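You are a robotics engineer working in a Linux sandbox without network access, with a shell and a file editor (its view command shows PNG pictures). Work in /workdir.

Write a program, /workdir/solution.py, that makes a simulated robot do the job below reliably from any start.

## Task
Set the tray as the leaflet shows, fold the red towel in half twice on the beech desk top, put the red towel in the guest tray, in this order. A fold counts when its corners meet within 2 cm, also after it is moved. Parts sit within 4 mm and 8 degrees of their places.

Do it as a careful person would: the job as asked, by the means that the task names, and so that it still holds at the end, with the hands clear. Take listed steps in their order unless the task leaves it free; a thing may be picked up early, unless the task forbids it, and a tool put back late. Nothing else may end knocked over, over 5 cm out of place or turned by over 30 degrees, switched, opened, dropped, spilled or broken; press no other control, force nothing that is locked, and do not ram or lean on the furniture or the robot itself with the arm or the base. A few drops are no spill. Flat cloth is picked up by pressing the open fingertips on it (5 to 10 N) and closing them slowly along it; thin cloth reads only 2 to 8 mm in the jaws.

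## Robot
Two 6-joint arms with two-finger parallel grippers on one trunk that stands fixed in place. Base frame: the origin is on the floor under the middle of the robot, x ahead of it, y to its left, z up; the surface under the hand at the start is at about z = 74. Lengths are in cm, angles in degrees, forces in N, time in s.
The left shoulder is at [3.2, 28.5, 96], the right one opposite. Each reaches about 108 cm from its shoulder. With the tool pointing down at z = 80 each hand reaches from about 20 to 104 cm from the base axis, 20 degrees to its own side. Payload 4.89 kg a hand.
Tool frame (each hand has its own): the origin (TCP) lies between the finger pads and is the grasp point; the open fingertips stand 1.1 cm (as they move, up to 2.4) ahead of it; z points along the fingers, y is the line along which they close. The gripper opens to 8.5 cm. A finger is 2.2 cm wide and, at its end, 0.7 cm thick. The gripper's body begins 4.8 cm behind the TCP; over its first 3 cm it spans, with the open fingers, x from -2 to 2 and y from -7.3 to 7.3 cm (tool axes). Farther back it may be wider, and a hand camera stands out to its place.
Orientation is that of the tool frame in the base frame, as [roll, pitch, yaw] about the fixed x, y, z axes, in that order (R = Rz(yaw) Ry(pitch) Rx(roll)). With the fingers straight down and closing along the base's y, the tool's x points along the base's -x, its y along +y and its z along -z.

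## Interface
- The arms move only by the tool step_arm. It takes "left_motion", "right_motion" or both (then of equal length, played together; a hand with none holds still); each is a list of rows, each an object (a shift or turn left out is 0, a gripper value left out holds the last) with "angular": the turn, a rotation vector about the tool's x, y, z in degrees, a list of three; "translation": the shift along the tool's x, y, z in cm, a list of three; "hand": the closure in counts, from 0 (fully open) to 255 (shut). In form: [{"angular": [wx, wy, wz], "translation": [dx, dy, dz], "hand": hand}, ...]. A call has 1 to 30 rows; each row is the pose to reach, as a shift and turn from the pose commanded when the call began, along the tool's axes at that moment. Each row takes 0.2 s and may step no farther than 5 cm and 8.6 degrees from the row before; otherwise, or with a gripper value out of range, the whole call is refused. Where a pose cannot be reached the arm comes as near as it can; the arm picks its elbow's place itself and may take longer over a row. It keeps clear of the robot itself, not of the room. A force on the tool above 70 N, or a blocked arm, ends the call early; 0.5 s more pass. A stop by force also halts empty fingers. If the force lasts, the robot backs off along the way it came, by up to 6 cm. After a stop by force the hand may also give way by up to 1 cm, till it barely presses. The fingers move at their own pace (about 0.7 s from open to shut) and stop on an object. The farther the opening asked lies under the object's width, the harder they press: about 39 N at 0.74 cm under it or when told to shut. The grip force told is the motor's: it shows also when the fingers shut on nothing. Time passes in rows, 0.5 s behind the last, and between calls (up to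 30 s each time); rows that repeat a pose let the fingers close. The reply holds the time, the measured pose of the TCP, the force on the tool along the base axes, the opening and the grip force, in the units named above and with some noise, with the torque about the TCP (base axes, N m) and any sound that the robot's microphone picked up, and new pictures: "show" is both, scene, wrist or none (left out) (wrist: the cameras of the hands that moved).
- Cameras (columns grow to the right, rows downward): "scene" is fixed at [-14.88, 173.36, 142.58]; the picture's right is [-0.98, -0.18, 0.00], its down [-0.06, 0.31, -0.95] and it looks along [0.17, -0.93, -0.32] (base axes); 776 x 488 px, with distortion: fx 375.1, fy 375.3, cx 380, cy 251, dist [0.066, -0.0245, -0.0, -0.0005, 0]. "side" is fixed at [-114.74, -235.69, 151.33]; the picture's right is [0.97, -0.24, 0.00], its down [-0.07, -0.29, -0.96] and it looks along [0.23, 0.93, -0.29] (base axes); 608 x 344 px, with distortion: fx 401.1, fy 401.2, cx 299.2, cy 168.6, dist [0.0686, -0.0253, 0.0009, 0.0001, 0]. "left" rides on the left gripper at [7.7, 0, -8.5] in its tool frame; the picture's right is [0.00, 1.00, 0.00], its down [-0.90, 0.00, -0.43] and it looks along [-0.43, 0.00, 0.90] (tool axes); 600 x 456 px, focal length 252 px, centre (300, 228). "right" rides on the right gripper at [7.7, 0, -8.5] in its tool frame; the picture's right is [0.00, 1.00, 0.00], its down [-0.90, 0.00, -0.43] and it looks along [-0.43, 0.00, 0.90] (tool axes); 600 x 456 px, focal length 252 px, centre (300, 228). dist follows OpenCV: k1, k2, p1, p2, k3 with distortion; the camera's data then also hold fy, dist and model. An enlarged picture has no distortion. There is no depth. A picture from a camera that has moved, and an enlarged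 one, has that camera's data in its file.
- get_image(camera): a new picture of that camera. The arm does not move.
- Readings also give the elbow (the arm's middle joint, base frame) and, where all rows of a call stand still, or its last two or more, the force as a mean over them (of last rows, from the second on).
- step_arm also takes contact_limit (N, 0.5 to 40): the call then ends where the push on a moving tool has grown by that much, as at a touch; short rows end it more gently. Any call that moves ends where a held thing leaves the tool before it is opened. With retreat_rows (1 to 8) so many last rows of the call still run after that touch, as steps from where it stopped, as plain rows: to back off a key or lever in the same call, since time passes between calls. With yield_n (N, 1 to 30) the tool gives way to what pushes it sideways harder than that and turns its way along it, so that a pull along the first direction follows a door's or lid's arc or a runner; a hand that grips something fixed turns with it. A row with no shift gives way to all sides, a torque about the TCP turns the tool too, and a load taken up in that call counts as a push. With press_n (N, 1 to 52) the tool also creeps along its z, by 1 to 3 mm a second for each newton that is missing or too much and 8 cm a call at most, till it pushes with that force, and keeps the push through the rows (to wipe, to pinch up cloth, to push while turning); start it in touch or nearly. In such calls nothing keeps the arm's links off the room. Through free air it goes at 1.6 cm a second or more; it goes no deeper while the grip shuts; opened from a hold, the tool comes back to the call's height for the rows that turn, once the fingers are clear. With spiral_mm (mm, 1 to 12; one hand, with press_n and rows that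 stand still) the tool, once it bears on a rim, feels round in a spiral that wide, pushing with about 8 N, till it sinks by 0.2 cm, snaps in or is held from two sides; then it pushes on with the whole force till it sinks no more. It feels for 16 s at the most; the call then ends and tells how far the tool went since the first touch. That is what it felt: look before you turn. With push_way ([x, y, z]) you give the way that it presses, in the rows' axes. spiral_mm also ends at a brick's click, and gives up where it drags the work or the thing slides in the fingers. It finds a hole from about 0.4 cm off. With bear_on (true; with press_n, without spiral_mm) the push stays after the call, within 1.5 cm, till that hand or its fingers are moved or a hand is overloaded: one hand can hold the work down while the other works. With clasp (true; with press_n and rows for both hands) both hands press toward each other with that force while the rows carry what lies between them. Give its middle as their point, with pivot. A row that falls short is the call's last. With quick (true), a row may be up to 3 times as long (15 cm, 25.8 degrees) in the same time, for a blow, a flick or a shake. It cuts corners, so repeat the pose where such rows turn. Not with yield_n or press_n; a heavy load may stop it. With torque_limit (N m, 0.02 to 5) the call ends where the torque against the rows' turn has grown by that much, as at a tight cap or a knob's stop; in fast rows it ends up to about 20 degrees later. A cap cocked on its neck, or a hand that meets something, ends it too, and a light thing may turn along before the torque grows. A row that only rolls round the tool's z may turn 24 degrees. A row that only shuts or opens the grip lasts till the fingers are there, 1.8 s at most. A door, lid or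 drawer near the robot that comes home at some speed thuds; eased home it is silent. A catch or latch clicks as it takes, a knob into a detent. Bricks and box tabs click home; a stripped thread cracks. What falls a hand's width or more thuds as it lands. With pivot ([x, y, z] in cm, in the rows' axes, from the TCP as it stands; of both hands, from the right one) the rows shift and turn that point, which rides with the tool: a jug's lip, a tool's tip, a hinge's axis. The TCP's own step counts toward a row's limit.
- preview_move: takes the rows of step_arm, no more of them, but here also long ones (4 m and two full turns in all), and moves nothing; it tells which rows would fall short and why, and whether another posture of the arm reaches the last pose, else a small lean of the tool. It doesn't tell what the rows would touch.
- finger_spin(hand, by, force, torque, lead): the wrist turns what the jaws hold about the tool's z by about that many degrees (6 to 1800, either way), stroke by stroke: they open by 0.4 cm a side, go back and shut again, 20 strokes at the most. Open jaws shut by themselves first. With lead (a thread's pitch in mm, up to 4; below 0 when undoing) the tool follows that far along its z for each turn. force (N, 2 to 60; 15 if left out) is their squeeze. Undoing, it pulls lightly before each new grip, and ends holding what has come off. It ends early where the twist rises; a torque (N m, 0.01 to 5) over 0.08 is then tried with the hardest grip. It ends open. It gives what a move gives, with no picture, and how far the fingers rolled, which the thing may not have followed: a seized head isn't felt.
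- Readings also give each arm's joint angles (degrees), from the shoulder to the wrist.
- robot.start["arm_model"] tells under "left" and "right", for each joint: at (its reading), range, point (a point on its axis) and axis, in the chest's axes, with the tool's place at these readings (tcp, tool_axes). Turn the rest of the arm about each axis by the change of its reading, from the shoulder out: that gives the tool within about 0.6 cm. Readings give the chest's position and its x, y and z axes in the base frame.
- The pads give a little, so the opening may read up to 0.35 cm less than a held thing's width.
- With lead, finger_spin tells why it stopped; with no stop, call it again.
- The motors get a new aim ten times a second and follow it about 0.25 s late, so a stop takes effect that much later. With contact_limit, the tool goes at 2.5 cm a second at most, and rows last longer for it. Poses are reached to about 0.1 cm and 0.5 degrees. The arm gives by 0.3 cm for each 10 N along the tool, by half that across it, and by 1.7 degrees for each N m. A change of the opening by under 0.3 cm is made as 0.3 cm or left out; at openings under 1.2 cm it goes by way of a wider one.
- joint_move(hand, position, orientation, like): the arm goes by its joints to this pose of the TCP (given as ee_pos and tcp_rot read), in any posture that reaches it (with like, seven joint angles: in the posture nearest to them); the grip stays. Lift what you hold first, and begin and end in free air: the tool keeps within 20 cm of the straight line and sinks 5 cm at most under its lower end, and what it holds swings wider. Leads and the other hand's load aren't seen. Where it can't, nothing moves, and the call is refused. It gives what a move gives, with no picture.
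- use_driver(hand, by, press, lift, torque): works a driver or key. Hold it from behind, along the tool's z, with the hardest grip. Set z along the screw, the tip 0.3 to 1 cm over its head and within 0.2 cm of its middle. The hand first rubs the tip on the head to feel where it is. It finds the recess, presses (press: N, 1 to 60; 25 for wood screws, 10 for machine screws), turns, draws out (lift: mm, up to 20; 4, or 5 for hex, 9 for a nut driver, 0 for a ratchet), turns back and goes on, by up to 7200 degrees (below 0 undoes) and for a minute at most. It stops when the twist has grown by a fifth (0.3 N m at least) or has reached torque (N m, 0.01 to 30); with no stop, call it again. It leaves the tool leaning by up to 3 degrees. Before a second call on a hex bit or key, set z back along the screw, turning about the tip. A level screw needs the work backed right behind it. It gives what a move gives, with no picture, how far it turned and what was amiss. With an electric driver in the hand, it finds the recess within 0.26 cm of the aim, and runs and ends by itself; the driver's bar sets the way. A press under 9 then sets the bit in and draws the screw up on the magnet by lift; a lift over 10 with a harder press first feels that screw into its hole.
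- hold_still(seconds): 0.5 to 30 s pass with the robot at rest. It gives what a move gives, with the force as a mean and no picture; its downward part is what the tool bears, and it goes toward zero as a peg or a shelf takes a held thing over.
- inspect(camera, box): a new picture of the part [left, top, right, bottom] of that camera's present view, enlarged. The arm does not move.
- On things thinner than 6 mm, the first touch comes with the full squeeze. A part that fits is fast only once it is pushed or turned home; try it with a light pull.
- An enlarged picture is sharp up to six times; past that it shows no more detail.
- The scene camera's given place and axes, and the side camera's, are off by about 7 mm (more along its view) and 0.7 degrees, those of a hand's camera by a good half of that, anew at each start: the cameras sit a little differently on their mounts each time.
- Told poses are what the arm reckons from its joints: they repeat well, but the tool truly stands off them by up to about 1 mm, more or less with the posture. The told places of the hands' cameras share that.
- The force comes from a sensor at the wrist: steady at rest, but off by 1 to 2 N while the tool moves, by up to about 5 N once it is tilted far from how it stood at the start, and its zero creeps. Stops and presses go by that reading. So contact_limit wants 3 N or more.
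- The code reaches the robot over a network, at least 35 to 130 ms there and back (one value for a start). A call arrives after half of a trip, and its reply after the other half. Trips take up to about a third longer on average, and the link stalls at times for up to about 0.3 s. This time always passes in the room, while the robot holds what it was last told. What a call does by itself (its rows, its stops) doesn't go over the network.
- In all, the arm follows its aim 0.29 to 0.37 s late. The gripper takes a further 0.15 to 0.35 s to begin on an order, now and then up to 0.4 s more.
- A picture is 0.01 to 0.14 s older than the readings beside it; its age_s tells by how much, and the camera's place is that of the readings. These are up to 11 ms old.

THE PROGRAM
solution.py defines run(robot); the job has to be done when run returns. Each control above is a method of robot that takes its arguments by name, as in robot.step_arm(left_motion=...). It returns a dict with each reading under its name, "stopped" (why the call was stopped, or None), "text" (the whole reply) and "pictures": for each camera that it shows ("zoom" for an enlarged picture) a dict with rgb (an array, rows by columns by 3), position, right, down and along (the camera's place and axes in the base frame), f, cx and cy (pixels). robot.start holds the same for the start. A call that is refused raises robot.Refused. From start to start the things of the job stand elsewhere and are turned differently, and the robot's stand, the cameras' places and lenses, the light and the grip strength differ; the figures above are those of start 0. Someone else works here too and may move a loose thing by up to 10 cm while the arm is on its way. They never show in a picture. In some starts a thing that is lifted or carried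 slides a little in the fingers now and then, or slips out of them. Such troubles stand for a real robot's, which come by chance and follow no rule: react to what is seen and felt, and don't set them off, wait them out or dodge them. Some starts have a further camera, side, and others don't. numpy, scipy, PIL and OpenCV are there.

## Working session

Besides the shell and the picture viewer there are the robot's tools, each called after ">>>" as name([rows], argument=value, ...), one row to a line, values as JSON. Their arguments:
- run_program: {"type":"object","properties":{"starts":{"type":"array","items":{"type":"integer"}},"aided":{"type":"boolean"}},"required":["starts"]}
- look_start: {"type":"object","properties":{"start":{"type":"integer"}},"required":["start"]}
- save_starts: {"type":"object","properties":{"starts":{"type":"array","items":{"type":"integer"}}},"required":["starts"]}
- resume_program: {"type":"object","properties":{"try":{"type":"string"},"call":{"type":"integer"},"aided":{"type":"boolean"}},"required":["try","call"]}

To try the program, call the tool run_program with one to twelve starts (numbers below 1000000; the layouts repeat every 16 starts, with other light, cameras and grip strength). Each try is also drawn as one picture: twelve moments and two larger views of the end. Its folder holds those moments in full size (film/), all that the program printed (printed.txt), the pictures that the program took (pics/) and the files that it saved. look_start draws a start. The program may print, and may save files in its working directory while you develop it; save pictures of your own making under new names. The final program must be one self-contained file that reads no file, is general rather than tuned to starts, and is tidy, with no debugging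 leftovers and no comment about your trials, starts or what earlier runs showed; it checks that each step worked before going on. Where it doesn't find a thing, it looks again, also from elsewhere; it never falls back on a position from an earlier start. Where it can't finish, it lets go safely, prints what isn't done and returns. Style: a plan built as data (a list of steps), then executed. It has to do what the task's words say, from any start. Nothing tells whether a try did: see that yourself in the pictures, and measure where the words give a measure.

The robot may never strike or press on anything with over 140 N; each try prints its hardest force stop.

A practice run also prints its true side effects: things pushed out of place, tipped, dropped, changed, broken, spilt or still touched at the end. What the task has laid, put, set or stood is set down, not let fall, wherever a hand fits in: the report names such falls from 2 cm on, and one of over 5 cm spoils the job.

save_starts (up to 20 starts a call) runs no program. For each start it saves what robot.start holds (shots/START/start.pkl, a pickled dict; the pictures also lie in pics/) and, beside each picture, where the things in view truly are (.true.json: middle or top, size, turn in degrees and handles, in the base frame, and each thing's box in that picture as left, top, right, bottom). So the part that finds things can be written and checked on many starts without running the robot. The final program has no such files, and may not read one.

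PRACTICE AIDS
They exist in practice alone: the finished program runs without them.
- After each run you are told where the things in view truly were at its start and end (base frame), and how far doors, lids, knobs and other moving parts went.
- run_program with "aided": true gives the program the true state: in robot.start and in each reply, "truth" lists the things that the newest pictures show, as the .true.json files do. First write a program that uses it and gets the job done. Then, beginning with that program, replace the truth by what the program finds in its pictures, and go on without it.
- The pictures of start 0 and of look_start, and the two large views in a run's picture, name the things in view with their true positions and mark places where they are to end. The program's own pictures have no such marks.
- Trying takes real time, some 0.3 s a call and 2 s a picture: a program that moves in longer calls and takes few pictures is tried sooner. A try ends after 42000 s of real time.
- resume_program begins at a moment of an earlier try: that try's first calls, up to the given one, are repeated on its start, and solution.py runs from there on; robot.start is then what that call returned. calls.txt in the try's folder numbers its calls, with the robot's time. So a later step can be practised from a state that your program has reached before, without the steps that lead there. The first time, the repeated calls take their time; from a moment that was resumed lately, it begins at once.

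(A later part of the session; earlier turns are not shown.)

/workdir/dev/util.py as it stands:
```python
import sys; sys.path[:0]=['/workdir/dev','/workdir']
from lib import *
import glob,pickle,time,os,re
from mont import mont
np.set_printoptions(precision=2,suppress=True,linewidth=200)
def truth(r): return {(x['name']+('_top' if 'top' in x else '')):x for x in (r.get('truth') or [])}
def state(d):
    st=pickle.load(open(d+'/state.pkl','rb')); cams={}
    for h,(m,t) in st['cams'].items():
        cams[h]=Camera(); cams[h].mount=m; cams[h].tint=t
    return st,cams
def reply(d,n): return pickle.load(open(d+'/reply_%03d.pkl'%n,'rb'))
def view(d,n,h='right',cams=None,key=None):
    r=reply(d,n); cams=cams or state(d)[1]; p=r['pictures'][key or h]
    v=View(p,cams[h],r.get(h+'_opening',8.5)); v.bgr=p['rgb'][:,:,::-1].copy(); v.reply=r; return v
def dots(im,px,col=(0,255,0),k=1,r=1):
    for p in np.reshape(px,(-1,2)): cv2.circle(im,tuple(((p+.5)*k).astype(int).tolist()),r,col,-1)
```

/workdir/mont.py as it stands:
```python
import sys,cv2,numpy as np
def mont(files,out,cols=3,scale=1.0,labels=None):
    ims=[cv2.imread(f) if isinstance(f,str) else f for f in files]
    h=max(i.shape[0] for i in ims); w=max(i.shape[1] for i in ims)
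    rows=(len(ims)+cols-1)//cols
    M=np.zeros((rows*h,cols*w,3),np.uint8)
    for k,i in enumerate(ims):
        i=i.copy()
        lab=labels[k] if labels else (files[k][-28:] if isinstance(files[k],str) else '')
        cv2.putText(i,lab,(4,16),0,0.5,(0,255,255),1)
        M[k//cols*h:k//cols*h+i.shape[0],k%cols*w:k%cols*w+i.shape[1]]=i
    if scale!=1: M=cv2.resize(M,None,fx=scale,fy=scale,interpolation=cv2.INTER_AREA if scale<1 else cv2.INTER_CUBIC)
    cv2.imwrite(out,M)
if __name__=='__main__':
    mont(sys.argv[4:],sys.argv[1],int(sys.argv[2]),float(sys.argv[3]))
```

>>> run_program(starts=[17,19,20,23,24,26], aided=true)

```text
start 17: the program crashed; ended at 164 s after 63 calls; force stops 0; side effects: gt towel is still touched; picture: runs/007_start17/film.png
truly, at the start (base frame, cm): clay cup middle [71.5, -27.1, 77.6], turned 155.0 degrees; tea strainer middle [82.7, -26.7, 76.4], turned -173.0 degrees; clay lid middle [64.7, -17.9, 75.5], turned 22.0 degrees; sugar pot middle [87.7, -17.9, 76.8], turned -62.0 degrees; red towel middle [80.9, 11.9, 75.8], its own corners [[72.4, 11.2, 75.2], [78.4, 2.6, 74.1], [93.9, 21.7, 74.1], [77.5, 28.7, 74.1]], 42% lying open; beech desk top top [87.8, -11.0, 74.0], turned -90.0 degrees; guest tray top [74.0, -45.5, 74.5], turned -90.0 degrees; guest tray middle [79.6, -45.5, 75.0], turned -90.0 degrees
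truly, at the end (base frame, cm): clay cup middle [92.1, -50.0, 78.1], turned 155.0 degrees; tea strainer middle [92.1, -50.0, 80.1], turned -173.0 degrees; clay lid middle [92.2, -50.0, 83.4], turned 22.0 degrees; sugar pot middle [92.1, -40.4, 77.3], turned -57.0 degrees; red towel middle [74.5, 6.5, 101.3], its own corners [[76.9, 6.7, 79.8], [68.5, 2.8, 86.4], [71.7, 2.7, 114.9], [79.1, 5.9, 100.8]], 11% lying open; beech desk top top [87.8, -11.0, 74.0], turned -90.0 degrees; guest tray top [74.0, -45.5, 74.5], turned -90.0 degrees; guest tray middle [79.6, -45.5, 75.0], turned -90.0 degrees
Traceback (most recent call last):
  File "solution.py", line 903, in run
    bench.go('left',pose_at((74,-12),D+40,end),pose_at((74,0),D+24,end),pose_at((74,14),D+10,end),pose_at((74,27),D+4,end),step=2.5,show='wrist')
    ~~~~~~~~^^^^^^^^^^^^^^^^^^^^^^^^^^^^^^^^^^^^^^^^^^^^^^^^^^^^^^^^^^^^^^^^^^^^^^^^^^^^^^^^^^^^^^^^^^^^^^^^^^^^^^^^^^^^^^^^^^^^^^^^^^^^^^^^^^^^^
  File "solution.py", line 471, in go
    if self.arms.move({hand: list(poses)}, **options):
       ~~~~~~~~~~~~~~^^^^^^^^^^^^^^^^^^^^^^^^^^^^^^^^
  File "solution.py", line 165, in move
    if self._step(rows, **options):
       ~~~~~~~~~~^^^^^^^^^^^^^^^^^
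  File "solution.py", line 138, in _step
    self.reply = self.robot.step_arm(**{hand + "_motion": r for hand, r in rows.items()}, **options)
                 ~~~~~~~~~~~~~~~~~~~^^^^^^^^^^^^^^^^^^^^^^^^^^^^^^^^^^^^^^^^^^^^^^^^^^^^^^^^^^^^^^^^
  File "solution.py", line 827, in call
    r=getattr(s.robot,name)(**k); s.n+=1
Refused: row 1 steps farther than a row can; nothing moved

start 19: the program crashed; ended at 161 s after 63 calls; force stops 0; side effects: gt towel is still touched; picture: runs/007_start19/film.png
truly, at the start (base frame, cm): clay cup middle [82.2, -17.9, 77.6], turned -1.0 degrees; tea strainer middle [72.3, -5.4, 76.4], turned -6.0 degrees; clay lid middle [65.8, -24.4, 75.5], turned 88.0 degrees; sugar pot middle [87.5, -24.9, 76.8], turned 178.0 degrees; red towel middle [78.2, 27.7, 75.8], its own corners [[70.7, 29.1, 74.1], [73.6, 19.3, 74.1], [90.2, 36.5, 74.1], [80.0, 42.7, 74.2]], 33% lying open; beech desk top top [87.8, -6.0, 74.0], turned -90.0 degrees; guest tray top [74.0, -40.5, 74.5], turned -90.0 degrees; guest tray middle [79.6, -40.5, 75.0], turned -90.0 degrees
truly, at the end (base frame, cm): clay cup middle [92.2, -45.0, 78.1], turned -1.0 degrees; tea strainer middle [92.1, -45.0, 80.1], turned -6.0 degrees; clay lid middle [92.3, -45.0, 83.4], turned 88.0 degrees; sugar pot middle [92.0, -35.5, 77.3], turned -177.0 degrees; red towel middle [74.3, 5.1, 97.9], its own corners [[78.0, 3.1, 75.9], [71.6, 12.7, 82.0], [70.7, 0.9, 117.8], [70.6, 2.7, 101.4]], 10% lying open; beech desk top top [87.8, -6.0, 74.0], turned -90.0 degrees; guest tray top [74.0, -40.5, 74.5], turned -90.0 degrees; guest tray middle [79.6, -40.5, 75.0], turned -90.0 degrees
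Traceback (most recent call last):
  File "solution.py", line 903, in run
    bench.go('left',pose_at((74,-12),D+40,end),pose_at((74,0),D+24,end),pose_at((74,14),D+10,end),pose_at((74,27),D+4,end),step=2.5,show='wrist')
    ~~~~~~~~^^^^^^^^^^^^^^^^^^^^^^^^^^^^^^^^^^^^^^^^^^^^^^^^^^^^^^^^^^^^^^^^^^^^^^^^^^^^^^^^^^^^^^^^^^^^^^^^^^^^^^^^^^^^^^^^^^^^^^^^^^^^^^^^^^^^^
  File "solution.py", line 471, in go
    if self.arms.move({hand: list(poses)}, **options):
       ~~~~~~~~~~~~~~^^^^^^^^^^^^^^^^^^^^^^^^^^^^^^^^
  File "solution.py", line 165, in move
    if self._step(rows, **options):
       ~~~~~~~~~~^^^^^^^^^^^^^^^^^
  File "solution.py", line 138, in _step
    self.reply = self.robot.step_arm(**{hand + "_motion": r for hand, r in rows.items()}, **options)
                 ~~~~~~~~~~~~~~~~~~~^^^^^^^^^^^^^^^^^^^^^^^^^^^^^^^^^^^^^^^^^^^^^^^^^^^^^^^^^^^^^^^^
  File "solution.py", line 827, in call
    r=getattr(s.robot,name)(**k); s.n+=1
Refused: row 1 steps farther than a row can; nothing moved

start 20: the program crashed; ended at 154 s after 62 calls; force stops 0; side effects: gt towel is still touched; picture: runs/007_start20/film.png
truly, at the start (base frame, cm): clay cup middle [89.7, -16.5, 77.6], turned 9.0 degrees; tea strainer middle [76.1, -21.7, 76.4], turned -131.0 degrees; clay lid middle [64.5, -9.7, 75.5], turned 168.0 degrees; sugar pot middle [78.2, -13.1, 76.8], turned -149.0 degrees; red towel middle [78.2, 17.2, 75.7], its own corners [[71.7, 15.4, 74.1], [76.5, 7.5, 74.1], [88.8, 26.4, 74.1], [73.6, 33.5, 74.1]], 36% lying open; beech desk top top [87.8, -6.0, 74.0], turned -90.0 degrees; guest tray top [74.0, -40.5, 74.5], turned -90.0 degrees; guest tray middle [79.6, -40.5, 75.0], turned -90.0 degrees
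truly, at the end (base frame, cm): clay cup middle [92.1, -45.0, 78.1], turned 9.0 degrees; tea strainer middle [92.1, -45.0, 80.1], turned -161.0 degrees; clay lid middle [92.2, -45.0, 83.4], turned 168.0 degrees; sugar pot middle [92.0, -35.5, 77.3], turned -145.0 degrees; red towel middle [75.0, 5.6, 103.0], its own corners [[75.4, 5.8, 81.6], [80.0, 2.7, 90.3], [77.6, 9.7, 119.8], [67.6, 9.3, 100.1]], 11% lying open; beech desk top top [87.8, -6.0, 74.0], turned -90.0 degrees; guest tray top [74.0, -40.5, 74.5], turned -90.0 degrees; guest tray middle [79.6, -40.5, 75.0], turned -90.0 degrees
Traceback (most recent call last):
  File "solution.py", line 903, in run
    bench.go('left',pose_at((74,-12),D+40,end),pose_at((74,0),D+24,end),pose_at((74,14),D+10,end),pose_at((74,27),D+4,end),step=2.5,show='wrist')
    ~~~~~~~~^^^^^^^^^^^^^^^^^^^^^^^^^^^^^^^^^^^^^^^^^^^^^^^^^^^^^^^^^^^^^^^^^^^^^^^^^^^^^^^^^^^^^^^^^^^^^^^^^^^^^^^^^^^^^^^^^^^^^^^^^^^^^^^^^^^^^
  File "solution.py", line 471, in go
    if self.arms.move({hand: list(poses)}, **options):
       ~~~~~~~~~~~~~~^^^^^^^^^^^^^^^^^^^^^^^^^^^^^^^^
  File "solution.py", line 165, in move
    if self._step(rows, **options):
       ~~~~~~~~~~^^^^^^^^^^^^^^^^^
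  File "solution.py", line 138, in _step
    self.reply = self.robot.step_arm(**{hand + "_motion": r for hand, r in rows.items()}, **options)
                 ~~~~~~~~~~~~~~~~~~~^^^^^^^^^^^^^^^^^^^^^^^^^^^^^^^^^^^^^^^^^^^^^^^^^^^^^^^^^^^^^^^^
  File "solution.py", line 827, in call
    r=getattr(s.robot,name)(**k); s.n+=1
Refused: row 1 steps farther than a row can; nothing moved

start 23: the program crashed; ended at 167 s after 63 calls; force stops 0; side effects: gt towel is still touched; picture: runs/007_start23/film.png
truly, at the start (base frame, cm): clay cup middle [77.9, -9.0, 77.6], turned 172.0 degrees; tea strainer middle [74.5, 1.7, 76.4], turned -169.0 degrees; clay lid middle [67.6, -20.4, 75.5], turned 95.0 degrees; sugar pot middle [86.2, -10.3, 76.8], turned 37.0 degrees; red towel middle [77.7, 31.7, 75.9], its own corners [[68.5, 29.3, 74.4], [75.3, 21.2, 74.1], [89.0, 43.5, 74.1], [72.0, 47.5, 74.1]], 37% lying open; beech desk top top [87.8, -1.0, 74.0], turned -90.0 degrees; guest tray top [74.0, -35.5, 74.5], turned -90.0 degrees; guest tray middle [79.6, -35.5, 75.0], turned -90.0 degrees
truly, at the end (base frame, cm): clay cup middle [92.0, -40.0, 78.1], turned 172.0 degrees; tea strainer middle [91.9, -39.8, 80.1], turned -169.0 degrees; clay lid middle [91.9, -39.8, 83.4], turned 95.0 degrees; sugar pot middle [92.0, -30.5, 77.3], turned 42.0 degrees; red towel middle [75.9, 5.3, 100.7], its own corners [[82.9, 4.5, 80.1], [71.7, 5.0, 82.8], [65.7, 4.2, 115.3], [76.3, 4.7, 104.7]], 11% lying open; beech desk top top [87.8, -1.0, 74.0], turned -90.0 degrees; guest tray top [74.0, -35.5, 74.5], turned -90.0 degrees; guest tray middle [79.6, -35.5, 75.0], turned -90.0 degrees
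Traceback (most recent call last):
  File "solution.py", line 903, in run
    bench.go('left',pose_at((74,-12),D+40,end),pose_at((74,0),D+24,end),pose_at((74,14),D+10,end),pose_at((74,27),D+4,end),step=2.5,show='wrist')
    ~~~~~~~~^^^^^^^^^^^^^^^^^^^^^^^^^^^^^^^^^^^^^^^^^^^^^^^^^^^^^^^^^^^^^^^^^^^^^^^^^^^^^^^^^^^^^^^^^^^^^^^^^^^^^^^^^^^^^^^^^^^^^^^^^^^^^^^^^^^^^
  File "solution.py", line 471, in go
    if self.arms.move({hand: list(poses)}, **options):
       ~~~~~~~~~~~~~~^^^^^^^^^^^^^^^^^^^^^^^^^^^^^^^^
  File "solution.py", line 165, in move
    if self._step(rows, **options):
       ~~~~~~~~~~^^^^^^^^^^^^^^^^^
  File "solution.py", line 138, in _step
    self.reply = self.robot.step_arm(**{hand + "_motion": r for hand, r in rows.items()}, **options)
                 ~~~~~~~~~~~~~~~~~~~^^^^^^^^^^^^^^^^^^^^^^^^^^^^^^^^^^^^^^^^^^^^^^^^^^^^^^^^^^^^^^^^
  File "solution.py", line 827, in call
    r=getattr(s.robot,name)(**k); s.n+=1
Refused: row 1 steps farther than a row can; nothing moved

start 24: the program crashed; ended at 155 s after 62 calls; force stops 0; side effects: gt towel is still touched; picture: runs/007_start24/film.png
truly, at the start (base frame, cm): clay cup middle [91.0, -14.1, 77.6], turned 164.0 degrees; tea strainer middle [88.6, -4.6, 76.4], turned 30.0 degrees; clay lid middle [71.3, -16.0, 75.5], turned 136.0 degrees; sugar pot middle [73.3, 1.9, 76.8], turned 103.0 degrees; red towel middle [74.4, 28.1, 75.7], its own corners [[67.5, 28.3, 74.1], [70.7, 19.8, 74.1], [87.4, 37.3, 74.1], [75.8, 44.7, 74.1]], 36% lying open; beech desk top top [87.8, -1.0, 74.0], turned -90.0 degrees; guest tray top [74.0, -35.5, 74.5], turned -90.0 degrees; guest tray middle [79.6, -35.5, 75.0], turned -90.0 degrees
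truly, at the end (base frame, cm): clay cup middle [92.1, -40.0, 78.1], turned -175.0 degrees; tea strainer middle [92.1, -40.2, 80.1], turned 31.0 degrees; clay lid middle [92.1, -40.3, 83.4], turned 136.0 degrees; sugar pot middle [92.0, -30.5, 77.3], turned 108.0 degrees; red towel middle [73.3, 5.1, 100.5], its own corners [[70.9, 9.1, 79.5], [79.4, 5.6, 84.2], [74.1, 6.0, 116.5], [74.8, 6.8, 101.3]], 11% lying open; beech desk top top [87.8, -1.0, 74.0], turned -90.0 degrees; guest tray top [74.0, -35.5, 74.5], turned -90.0 degrees; guest tray middle [79.6, -35.5, 75.0], turned -90.0 degrees
Traceback (most recent call last):
  File "solution.py", line 903, in run
    bench.go('left',pose_at((74,-12),D+40,end),pose_at((74,0),D+24,end),pose_at((74,14),D+10,end),pose_at((74,27),D+4,end),step=2.5,show='wrist')
    ~~~~~~~~^^^^^^^^^^^^^^^^^^^^^^^^^^^^^^^^^^^^^^^^^^^^^^^^^^^^^^^^^^^^^^^^^^^^^^^^^^^^^^^^^^^^^^^^^^^^^^^^^^^^^^^^^^^^^^^^^^^^^^^^^^^^^^^^^^^^^
  File "solution.py", line 471, in go
    if self.arms.move({hand: list(poses)}, **options):
       ~~~~~~~~~~~~~~^^^^^^^^^^^^^^^^^^^^^^^^^^^^^^^^
  File "solution.py", line 165, in move
    if self._step(rows, **options):
       ~~~~~~~~~~^^^^^^^^^^^^^^^^^
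  File "solution.py", line 138, in _step
    self.reply = self.robot.step_arm(**{hand + "_motion": r for hand, r in rows.items()}, **options)
                 ~~~~~~~~~~~~~~~~~~~^^^^^^^^^^^^^^^^^^^^^^^^^^^^^^^^^^^^^^^^^^^^^^^^^^^^^^^^^^^^^^^^
  File "solution.py", line 827, in call
    r=getattr(s.robot,name)(**k); s.n+=1
Refused: row 1 steps farther than a row can; nothing moved

start 26: the program crashed; ended at 156 s after 62 calls; force stops 0; side effects: none; picture: runs/007_start26/film.png
truly, at the start (base frame, cm): clay cup middle [79.5, -14.1, 77.6], turned -123.0 degrees; tea strainer middle [90.8, -11.8, 76.4], turned -154.0 degrees; clay lid middle [67.1, -9.8, 75.5], turned 21.0 degrees; sugar pot middle [75.7, -23.7, 76.8], turned 76.0 degrees; red towel middle [81.2, 21.5, 75.9], its own corners [[73.9, 20.5, 74.2], [78.0, 11.7, 74.1], [95.3, 33.3, 74.1], [76.5, 25.1, 74.6]], 32% lying open; beech desk top top [87.8, -6.0, 74.0], turned -90.0 degrees; guest tray top [74.0, -40.5, 74.5], turned -90.0 degrees; guest tray middle [79.6, -40.5, 75.0], turned -90.0 degrees
truly, at the end (base frame, cm): clay cup middle [92.1, -44.9, 78.1], turned -122.0 degrees; tea strainer middle [92.1, -44.9, 80.1], turned -155.0 degrees; clay lid middle [92.1, -44.9, 83.4], turned 20.0 degrees; sugar pot middle [92.0, -35.5, 77.3], turned 81.0 degrees; red towel middle [81.3, 21.7, 75.7], its own corners [[73.9, 20.5, 74.3], [78.0, 11.7, 74.1], [96.3, 32.9, 74.1], [76.6, 25.2, 74.5]], 34% lying open; beech desk top top [87.8, -6.0, 74.0], turned -90.0 degrees; guest tray top [74.0, -40.5, 74.5], turned -90.0 degrees; guest tray middle [79.6, -40.5, 75.0], turned -90.0 degrees
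Traceback (most recent call last):
  File "solution.py", line 903, in run
    bench.go('left',pose_at((74,-12),D+40,end),pose_at((74,0),D+24,end),pose_at((74,14),D+10,end),pose_at((74,27),D+4,end),step=2.5,show='wrist')
    ~~~~~~~~^^^^^^^^^^^^^^^^^^^^^^^^^^^^^^^^^^^^^^^^^^^^^^^^^^^^^^^^^^^^^^^^^^^^^^^^^^^^^^^^^^^^^^^^^^^^^^^^^^^^^^^^^^^^^^^^^^^^^^^^^^^^^^^^^^^^^
  File "solution.py", line 471, in go
    if self.arms.move({hand: list(poses)}, **options):
       ~~~~~~~~~~~~~~^^^^^^^^^^^^^^^^^^^^^^^^^^^^^^^^
  File "solution.py", line 165, in move
    if self._step(rows, **options):
       ~~~~~~~~~~^^^^^^^^^^^^^^^^^
  File "solution.py", line 138, in _step
    self.reply = self.robot.step_arm(**{hand + "_motion": r for hand, r in rows.items()}, **options)
                 ~~~~~~~~~~~~~~~~~~~^^^^^^^^^^^^^^^^^^^^^^^^^^^^^^^^^^^^^^^^^^^^^^^^^^^^^^^^^^^^^^^^
  File "solution.py", line 827, in call
    r=getattr(s.robot,name)(**k); s.n+=1
Refused: row 1 steps farther than a row can; nothing moved
```

```bash
cd /workdir; sed -n '/TRAY DONE/,$p' runs/007_start17/log.txt | cut -c1-420; grep -h "held\|seated?\|seat error\|between\|once more" runs/007_start{17,20,24}/log.txt | cut -c1-150 | head -70
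```

```text
TRAY DONE
#55 500s step_arm t=142.2 | l7 [74.07, 27.0, 113.86] [179.8, 0.0, -179.9] F[-0.5, 0.4, -0.8] o8.52 show=wrist
inward -129.31171931230125 yaw 140.68828068769875 end 0.0
#56 518s step_arm t=147.4 | l22 [92.41, 19.84, 77.74] [-180.0, 0.1, -39.4] F[0.1, -0.1, 0.2] o4.52 show=wrist
      towel [[72.5, 11.2, 75.2], [78.4, 2.6, 74.1], [93.9, 21.8, 74.1], [77.5, 28.7, 74.1]] 0.42 80.5
#57 538s step_arm t=149.2 | l5 [92.45, 19.83, 76.39] [-179.8, 0.0, -39.4] F[-0.3, 0.1, 2.8] o4.56 press_n=7.0
#58 587s step_arm t=153.0 | l5 [92.58, 19.92, 76.68] [-179.5, -0.1, -39.2] F[0.9, 2.1, 7.9] o0.20 press_n=7.0
   pinched [(0.2, 34.4)]
#59 611s step_arm t=154.6 | l4 [92.43, 19.85, 80.31] [-179.7, 0.1, -39.2] F[-0.4, 0.3, -1.1] o0.20 show=wrist
      towel [[71.7, 9.8, 74.6], [78.9, 2.9, 74.1], [92.8, 18.4, 75.8], [77.0, 29.1, 74.1]] 0.4 81.4
#60 682s step_arm t=159.2 | l19 [78.53, 11.91, 113.5] [179.8, -0.4, -114.6] F[0.0, 0.2, -1.6] o0.20 show=both
      towel [[78.7, 14.9, 74.1], [81.3, 5.6, 79.6], [80.3, 8.1, 108.3], [82.9, 14.5, 94.0]] 0.1 113.2
#61 725s step_arm t=162.1 | l18 [73.88, 7.83, 121.65] [-179.7, 0.0, 180.0] F[0.3, 0.7, -0.3] o0.20 show=both TEXT left hand out of reach, approached as far as the arm can: row 10 (row 10: joint 3 at its end (1 is at the shoulder); short by 1.1 cm and 0.0 degrees)
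      towel [[76.7, 5.8, 80.9], [69.7, 2.6, 87.7], [71.5, 4.7, 116.3], [79.8, 7.4, 101.8]] 0.1 121.3
#62 745s step_arm t=163.4 | l16 [73.81, 5.63, 120.65] [-179.4, 0.3, -179.9] F[0.0, 0.4, -0.6] o0.20 show=wrist TEXT left hand out of reach, approached as far as the arm can: row 2 (row 2: joint 3 at its end (1 is at the shoulder); short by 2.5 cm and 0.0 degrees)
      towel [[77.0, 5.2, 79.9], [67.6, 2.6, 86.5], [71.5, 2.7, 115.0], [79.9, 5.5, 100.9]] 0.11 120.3
   between [-0.05 -0.01  0.  ] share 0.62
   held clay cup [-0.05  0.01  0.    0.    0.  ] 0.54 [-0.05  0.01 -0.01 -0.04  0.  ] 0.56
   held clay cup [-0.05  0.03  0.    0.    0.  ] 0.54 [-0.04  0.03 -0.02 -0.11  0.  ] 0.56
   seat error [ 0.03 -0.01 -0.    0.   -0.1   0.  ]
   seated? clay cup [0.03 0.03 0.   0.   0.  ] 0.83 [ 0.07  0.01  0.    0.35 -0.12] 0.85
   between [0.05 0.02 0.  ] share 0.90
   held tea strainer [0.05 0.02 0.   0.   0.  ] 0.74 [ 0.09  0.02 -0.04  0.2   0.  ] 0.72
   held tea strainer [0.07 0.01 0.   0.   0.  ] 0.71 [ 0.06  0.01  0.   -0.17  0.  ] 0.71
   seat error [-0.02 -0.01 -0.    0.    0.1   0.  ]
   seated? tea strainer [-0.   -0.03  0.    0.    0.  ] 0.84 [ 0.02  0.02 -0.02  0.18  0.69] 0.82
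   between [-0.03  0.02  0.  ] share 0.61
   held clay lid [-0.05 -0.04  0.    0.    0.  ] 0.39 [-0.07 -0.03  0.02  0.04 -0.  ] 0.38
   held clay lid [-0.04 -0.06  0.    0.    0.  ] 0.40 [-0.03 -0.06  0.01  0.18 -0.  ] 0.41
   seat error [ 0.03  0.03 -0.12  0.    0.    0.1 ]
   seated? clay lid [-0.04  0.01  0.    0.    0.  ] 0.76 [-0.1   0.02  0.08 -0.62  0.11] 0.74
   between [-0.02  0.    0.  ] share 0.62
   held sugar pot [-0.02  0.01  0.    0.    0.  ] 0.67 [-0.03  0.01 -0.04 -1.13  0.  ] 0.71
   held sugar pot [0.02 0.01 0.   0.   0.  ] 0.53 [-0.1   0.12  0.05 -1.17  1.16] 0.62
   seat error [ 0.02 -0.    0.    0.1   0.   -0.14]
   seated? sugar pot [0.06 0.01 0.   0.   0.  ] 0.62 [ 0.14 -0.16 -0.05  1.22 -2.27] 0.68
   between [-0.01 -0.01  0.  ] share 0.78
   held clay cup [-0.04 -0.02  0.    0.    0.  ] 0.48 [ 0.01 -0.03 -0.05  0.01  0.  ] 0.54
   held clay cup [-0.07 -0.01  0.    0.    0.  ] 0.45 [ 0.02 -0.02 -0.07  0.14  0.  ] 0.54
   seat error [0.01 0.02 0.03 0.1  0.1  0.  ]
   seated? clay cup [-0.01  0.01  0.    0.    0.  ] 0.84 [ 0.06 -0.02 -0.01  0.58 -0.28] 0.88
   between [0.   0.04 0.  ] share 0.91
   held tea strainer [ 0.02 -0.01  0.    0.    0.  ] 0.62 [ 0.11 -0.01 -0.08  0.55 -0.  ] 0.70
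   held tea strainer [ 0.03 -0.03  0.    0.    0.  ] 0.66 [ 0.05 -0.03 -0.02  0.08 -0.  ] 0.66
   seat error [ 0.02  0.    0.03 -0.1   0.1  -0.1 ]
   seated? tea strainer [ 0.01 -0.07  0.    0.    0.  ] 0.79 [ 0.   -0.06 -0.   -0.15  0.23] 0.79
   between [-0.05 -0.02  0.  ] share 0.64
   held clay lid [-0.05 -0.06  0.    0.    0.  ] 0.38 [-0.04 -0.06 -0.01  0.14 -0.  ] 0.36
   held clay lid [-0.03 -0.09  0.    0.    0.  ] 0.34 [-0.03 -0.08  0.01  0.41 -0.  ] 0.33
   seat error [-0.    0.03 -0.1  -0.1   0.2  -0.  ]
   seated? clay lid [-0.07 -0.01  0.    0.    0.  ] 0.72 [-0.12 -0.01  0.05 -0.54 -0.02] 0.72
   between [-0.09  0.02  0.  ] share 0.66
   held sugar pot [-0.09 -0.04  0.    0.    0.  ] 0.59 [-0.15 -0.04 -0.01 -1.06  0.  ] 0.60
   held sugar pot [-0.05 -0.03  0.    0.    0.  ] 0.46 [ -0.25   0.21   0.97  10.25 -10.25] 0.37
   seat error [ 0.02  0.   -0.01  0.    0.    0.  ]
   seated? sugar pot [-0.   -0.01  0.    0.    0.  ] 0.65 [ 0.11 -0.03  0.05  2.01 -0.73] 0.71
   between [0.01 0.02 0.  ] share 0.84
   held clay cup [0.07 0.04 0.   0.   0.  ] 0.58 [ 0.04  0.04  0.04  0.03 -0.  ] 0.54
   held clay cup [0.03 0.04 0.   0.   0.  ] 0.51 [-0.06  0.04  0.05 -0.35  0.  ] 0.48
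   seat error [-0.06  0.01 -0.01  0.1  -0.1  -0.  ]
   seated? clay cup [-0.02  0.01  0.    0.    0.  ] 0.76 [ 0.07  0.01  0.03  0.87 -0.05] 0.86
   between [0.04 0.02 0.  ] share 0.86
   held tea strainer [ 0.1  -0.03  0.    0.    0.  ] 0.76 [ 0.13 -0.02 -0.03  0.06 -0.  ] 0.76
   held tea strainer [0.1  0.04 0.   0.   0.  ] 0.73 [ 0.02  0.04  0.06 -0.49  0.  ] 0.73
   seat error [ 0.01 -0.02 -0.   -0.1  -0.   -0.11]
   seated? tea strainer [ 0.07 -0.03  0.    0.    0.  ] 0.68 [-0.03  0.01  0.1  -0.38  0.58] 0.74
   between [-0.02  0.02  0.  ] share 0.61
   held clay lid [ 0.   -0.01  0.    0.    0.  ] 0.34 [-0.09 -0.01  0.14 -0.28  0.  ] 0.39
   held clay lid [-0.02 -0.01  0.    0.    0.  ] 0.37 [-0.06 -0.01  0.07  0.26 -0.  ] 0.39
   seat error [-0.06 -0.04 -0.11 -0.3   0.2  -0.  ]
   seated? clay lid [-0.13 -0.04  0.    0.    0.  ] 0.73 [-0.25 -0.03  0.17 -0.88  0.38] 0.78
   between [-0.02 -0.03  0.  ] share 0.76
   held sugar pot [-0.04  0.01  0.    0.    0.  ] 0.62 [-0.16  0.01  0.08 -0.9   0.  ] 0.68
   held sugar pot [ 0.09 -0.02  0.    0.    0.  ] 0.39 [-0.1   0.19  0.23 -0.96  0.95] 0.49
   seat error [ 0.03 -0.02 -0.02  0.2  -0.    0.14]
   seated? sugar pot [ 0.09 -0.02  0.    0.    0.  ] 0.54 [ 0.21 -0.16  0.03  2.56 -2.29] 0.75
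```

View /workdir/runs/007_start17/film.png

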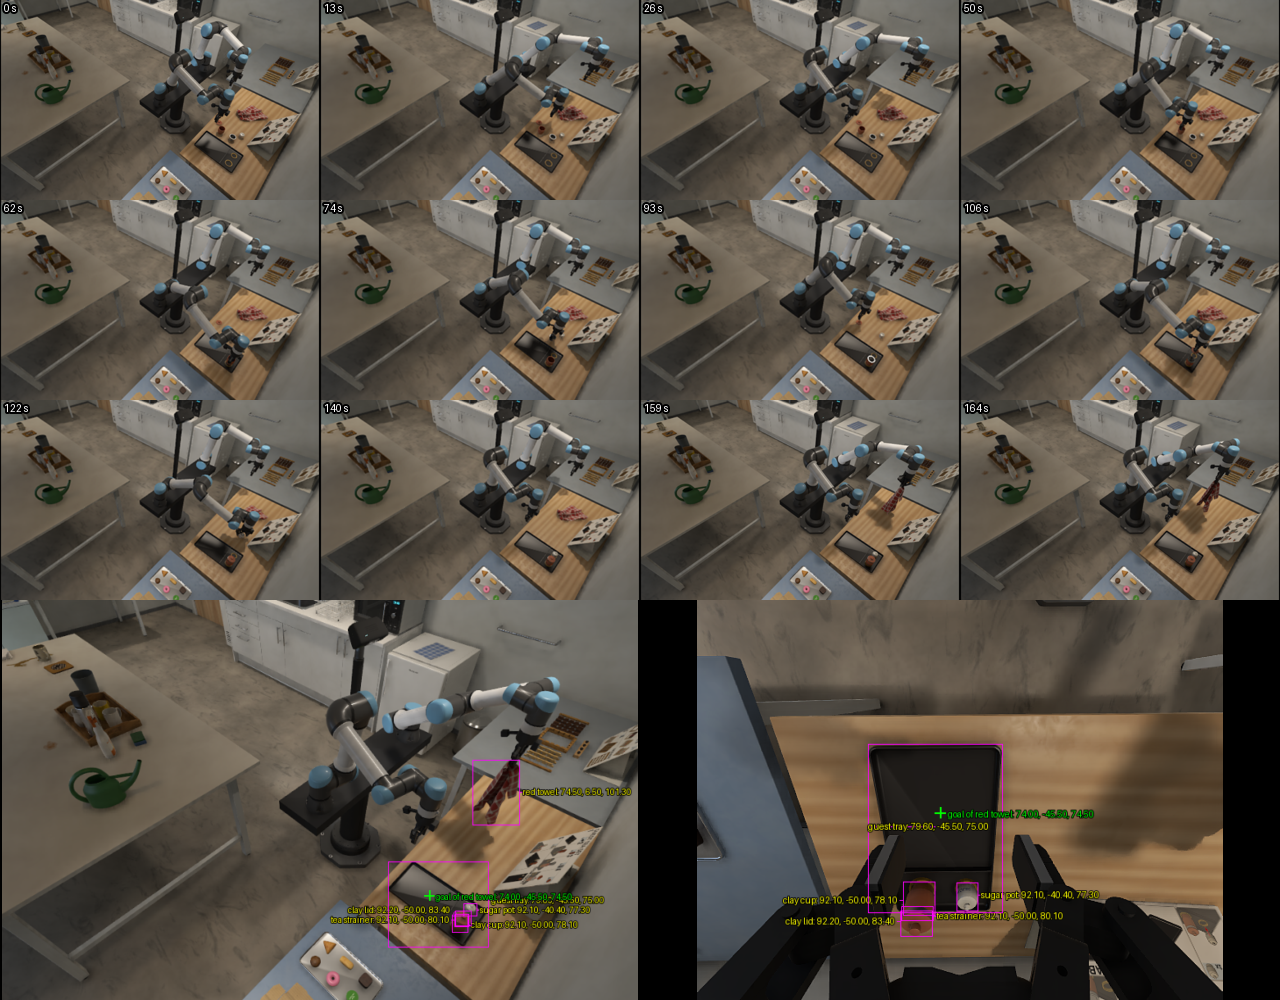

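```bash
cd /workdir && for s in 19 20 23 24 26; do sed -n '/TRAY DONE/,$p' runs/007_start$s/log.txt | cut -c1-200 | sed -n 3,10p; done; cat > dev/t9.py <<'E'
from util import *
ims=[];lab=[]
for s in (17,19,20,23,24,26):
    d=f'/workdir/runs/007_start{s}'; fs=sorted(glob.glob(d+'/reply_*.pkl')); n0=int(re.search(r'TRAY DONE\n#(\d+)',open(d+'/log.txt').read()).group(1))
    for n in (n0,n0+1,n0+4,n0+6):
        ims.append(view(d,n,'left').bgr); lab.append(f'{s} {n}')
mont(ims,'/workdir/view/a.png',4,0.7,lab)
E
python dev/t9.py
```

```text
inward -109.98979887440383 yaw 160.01020112559615 end 0.0
#56 522s step_arm t=145.2 | l24 [89.33, 34.18, 77.73] [179.9, 0.0, -19.9] F[0.0, 0.0, 0.1] o4.51 show=wrist
#57 539s step_arm t=146.9 | l5 [89.36, 34.18, 76.42] [179.9, -0.1, -20.0] F[0.1, -0.2, 2.1] o4.55 press_n=7.0
#58 585s step_arm t=149.9 | l5 [89.33, 34.11, 76.65] [179.7, 0.1, -20.1] F[0.0, -0.7, 6.0] o1.17 press_n=7.0
   pinched [(1.17, 21.3)]
#59 606s step_arm t=151.4 | l4 [89.27, 34.12, 80.3] [179.8, 0.2, -20.0] F[0.0, -0.6, -0.7] o1.17 show=wrist
      towel [[70.7, 29.1, 74.1], [73.6, 19.3, 74.1], [90.0, 37.3, 77.3], [79.9, 43.6, 74.2]] 0.34 80.9
#60 666s step_arm t=156.3 | l20 [76.72, 18.79, 113.32] [-179.9, 0.1, -105.2] F[0.7, -0.4, 0.1] o1.08 show=both
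inward -142.6922025396468 yaw -52.692202539646786 end 0.0
#56 519s step_arm t=140.6 | l10 [86.83, 24.85, 77.8] [-179.9, 0.1, 127.3] F[-0.4, 0.5, 0.6] o4.52 show=wrist
      towel [[71.7, 15.4, 74.1], [76.5, 7.5, 74.1], [88.9, 26.4, 74.1], [73.6, 33.5, 74.1]] 0.36 80.3
#57 540s step_arm t=142.3 | l5 [86.8, 24.87, 76.91] [-179.9, 0.1, 127.4] F[0.3, 0.3, 0.5] o4.52 press_n=7.0
#58 606s step_arm t=147.2 | l5 [86.89, 24.85, 76.62] [179.7, 0.3, 127.4] F[0.6, 0.3, 7.0] o1.04 press_n=7.0
   pinched [(1.04, 23.1)]
#59 629s step_arm t=148.7 | l4 [86.85, 24.83, 80.28] [179.9, 0.0, 127.4] F[-0.1, 0.1, -0.8] o0.96 show=wrist
      towel [[71.7, 15.4, 74.1], [76.6, 7.5, 74.1], [92.0, 22.8, 78.8], [73.0, 33.7, 74.1]] 0.37 81.2
inward -119.51333248313566 yaw 150.48666751686437 end 0.0
#56 560s step_arm t=148.3 | l23 [87.76, 41.51, 77.76] [-180.0, -0.1, -29.4] F[0.1, 0.1, 0.7] o4.52 show=wrist
      towel [[68.5, 29.3, 74.4], [75.3, 21.2, 74.1], [89.0, 43.6, 74.1], [72.0, 47.5, 74.1]] 0.37 82.1
#57 579s step_arm t=150.0 | l5 [87.72, 41.44, 76.41] [-180.0, -0.1, -29.4] F[-0.1, 0.1, 0.6] o4.52 press_n=7.0
#58 688s step_arm t=157.1 | l5 [87.79, 41.42, 76.58] [-180.0, -0.3, -29.5] F[-0.7, -1.3, 7.1] o0.48 press_n=7.0
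   pinched [(0.48, 4.9)]
#59 711s step_arm t=158.7 | l4 [87.74, 41.42, 80.18] [179.9, -0.1, -29.5] F[-0.3, 0.0, -0.4] o0.24 show=wrist
      towel [[68.3, 29.4, 74.3], [75.3, 21.2, 74.1], [88.3, 45.4, 76.2], [73.1, 48.0, 74.1]] 0.37 82.0
inward -116.64540986143248 yaw -26.645409861432483 end 0.0
#56 525s step_arm t=141.7 | l10 [86.29, 35.09, 77.73] [179.9, 0.2, 153.4] F[-0.1, -0.1, 0.8] o4.51 show=wrist
#57 540s step_arm t=143.4 | l5 [86.28, 35.07, 76.45] [179.9, 0.2, 153.4] F[0.1, 0.2, 0.9] o4.51 press_n=7.0
#58 597s step_arm t=147.7 | l5 [86.35, 35.04, 76.67] [179.8, 0.1, 153.3] F[-1.1, -1.7, 6.1] o0.37 press_n=7.0
   pinched [(0.37, 43.3)]
#59 619s step_arm t=149.2 | l4 [86.32, 35.07, 80.32] [179.8, 0.0, 153.4] F[0.8, 0.4, -0.3] o0.33 show=wrist
      towel [[67.2, 28.3, 74.3], [71.4, 20.4, 74.1], [86.9, 35.6, 76.3], [75.8, 45.1, 74.1]] 0.34 81.7
#60 690s step_arm t=154.0 | l27 [73.94, 7.71, 121.58] [-179.9, 0.3, -180.0] F[0.9, 0.1, -0.2] o0.33 show=both TEXT left hand out of reach, approached as far as the arm can: row 19 (row 19: joint 3 at 
inward -137.42289481063548 yaw -47.42289481063548 end 0.0
#56 528s step_arm t=143.6 | l11 [93.52, 31.58, 77.76] [-180.0, 0.0, 132.6] F[-0.2, 0.3, -0.2] o4.51 show=wrist
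      towel [[73.9, 20.5, 74.2], [78.0, 11.7, 74.1], [96.0, 32.9, 74.1], [76.5, 25.1, 74.6]] 0.32 81.1
#57 546s step_arm t=145.3 | l5 [93.53, 31.58, 76.39] [180.0, 0.0, 132.7] F[-0.4, 0.0, 0.6] o4.51 press_n=7.0
#58 584s step_arm t=148.5 | l5 [93.61, 31.59, 76.57] [179.7, 0.1, 132.7] F[0.1, -0.3, 7.4] o0.00 press_n=7.0
   pinched [(0.0, 18.9)]
#59 599s step_arm t=150.0 | l4 [93.55, 31.62, 80.13] [179.9, -0.1, 132.7] F[-0.4, 0.2, -0.3] o0.00 show=wrist
      towel [[73.9, 20.5, 74.3], [78.0, 11.7, 74.1], [96.3, 32.9, 74.1], [76.6, 25.2, 74.5]] 0.34 81.1
```

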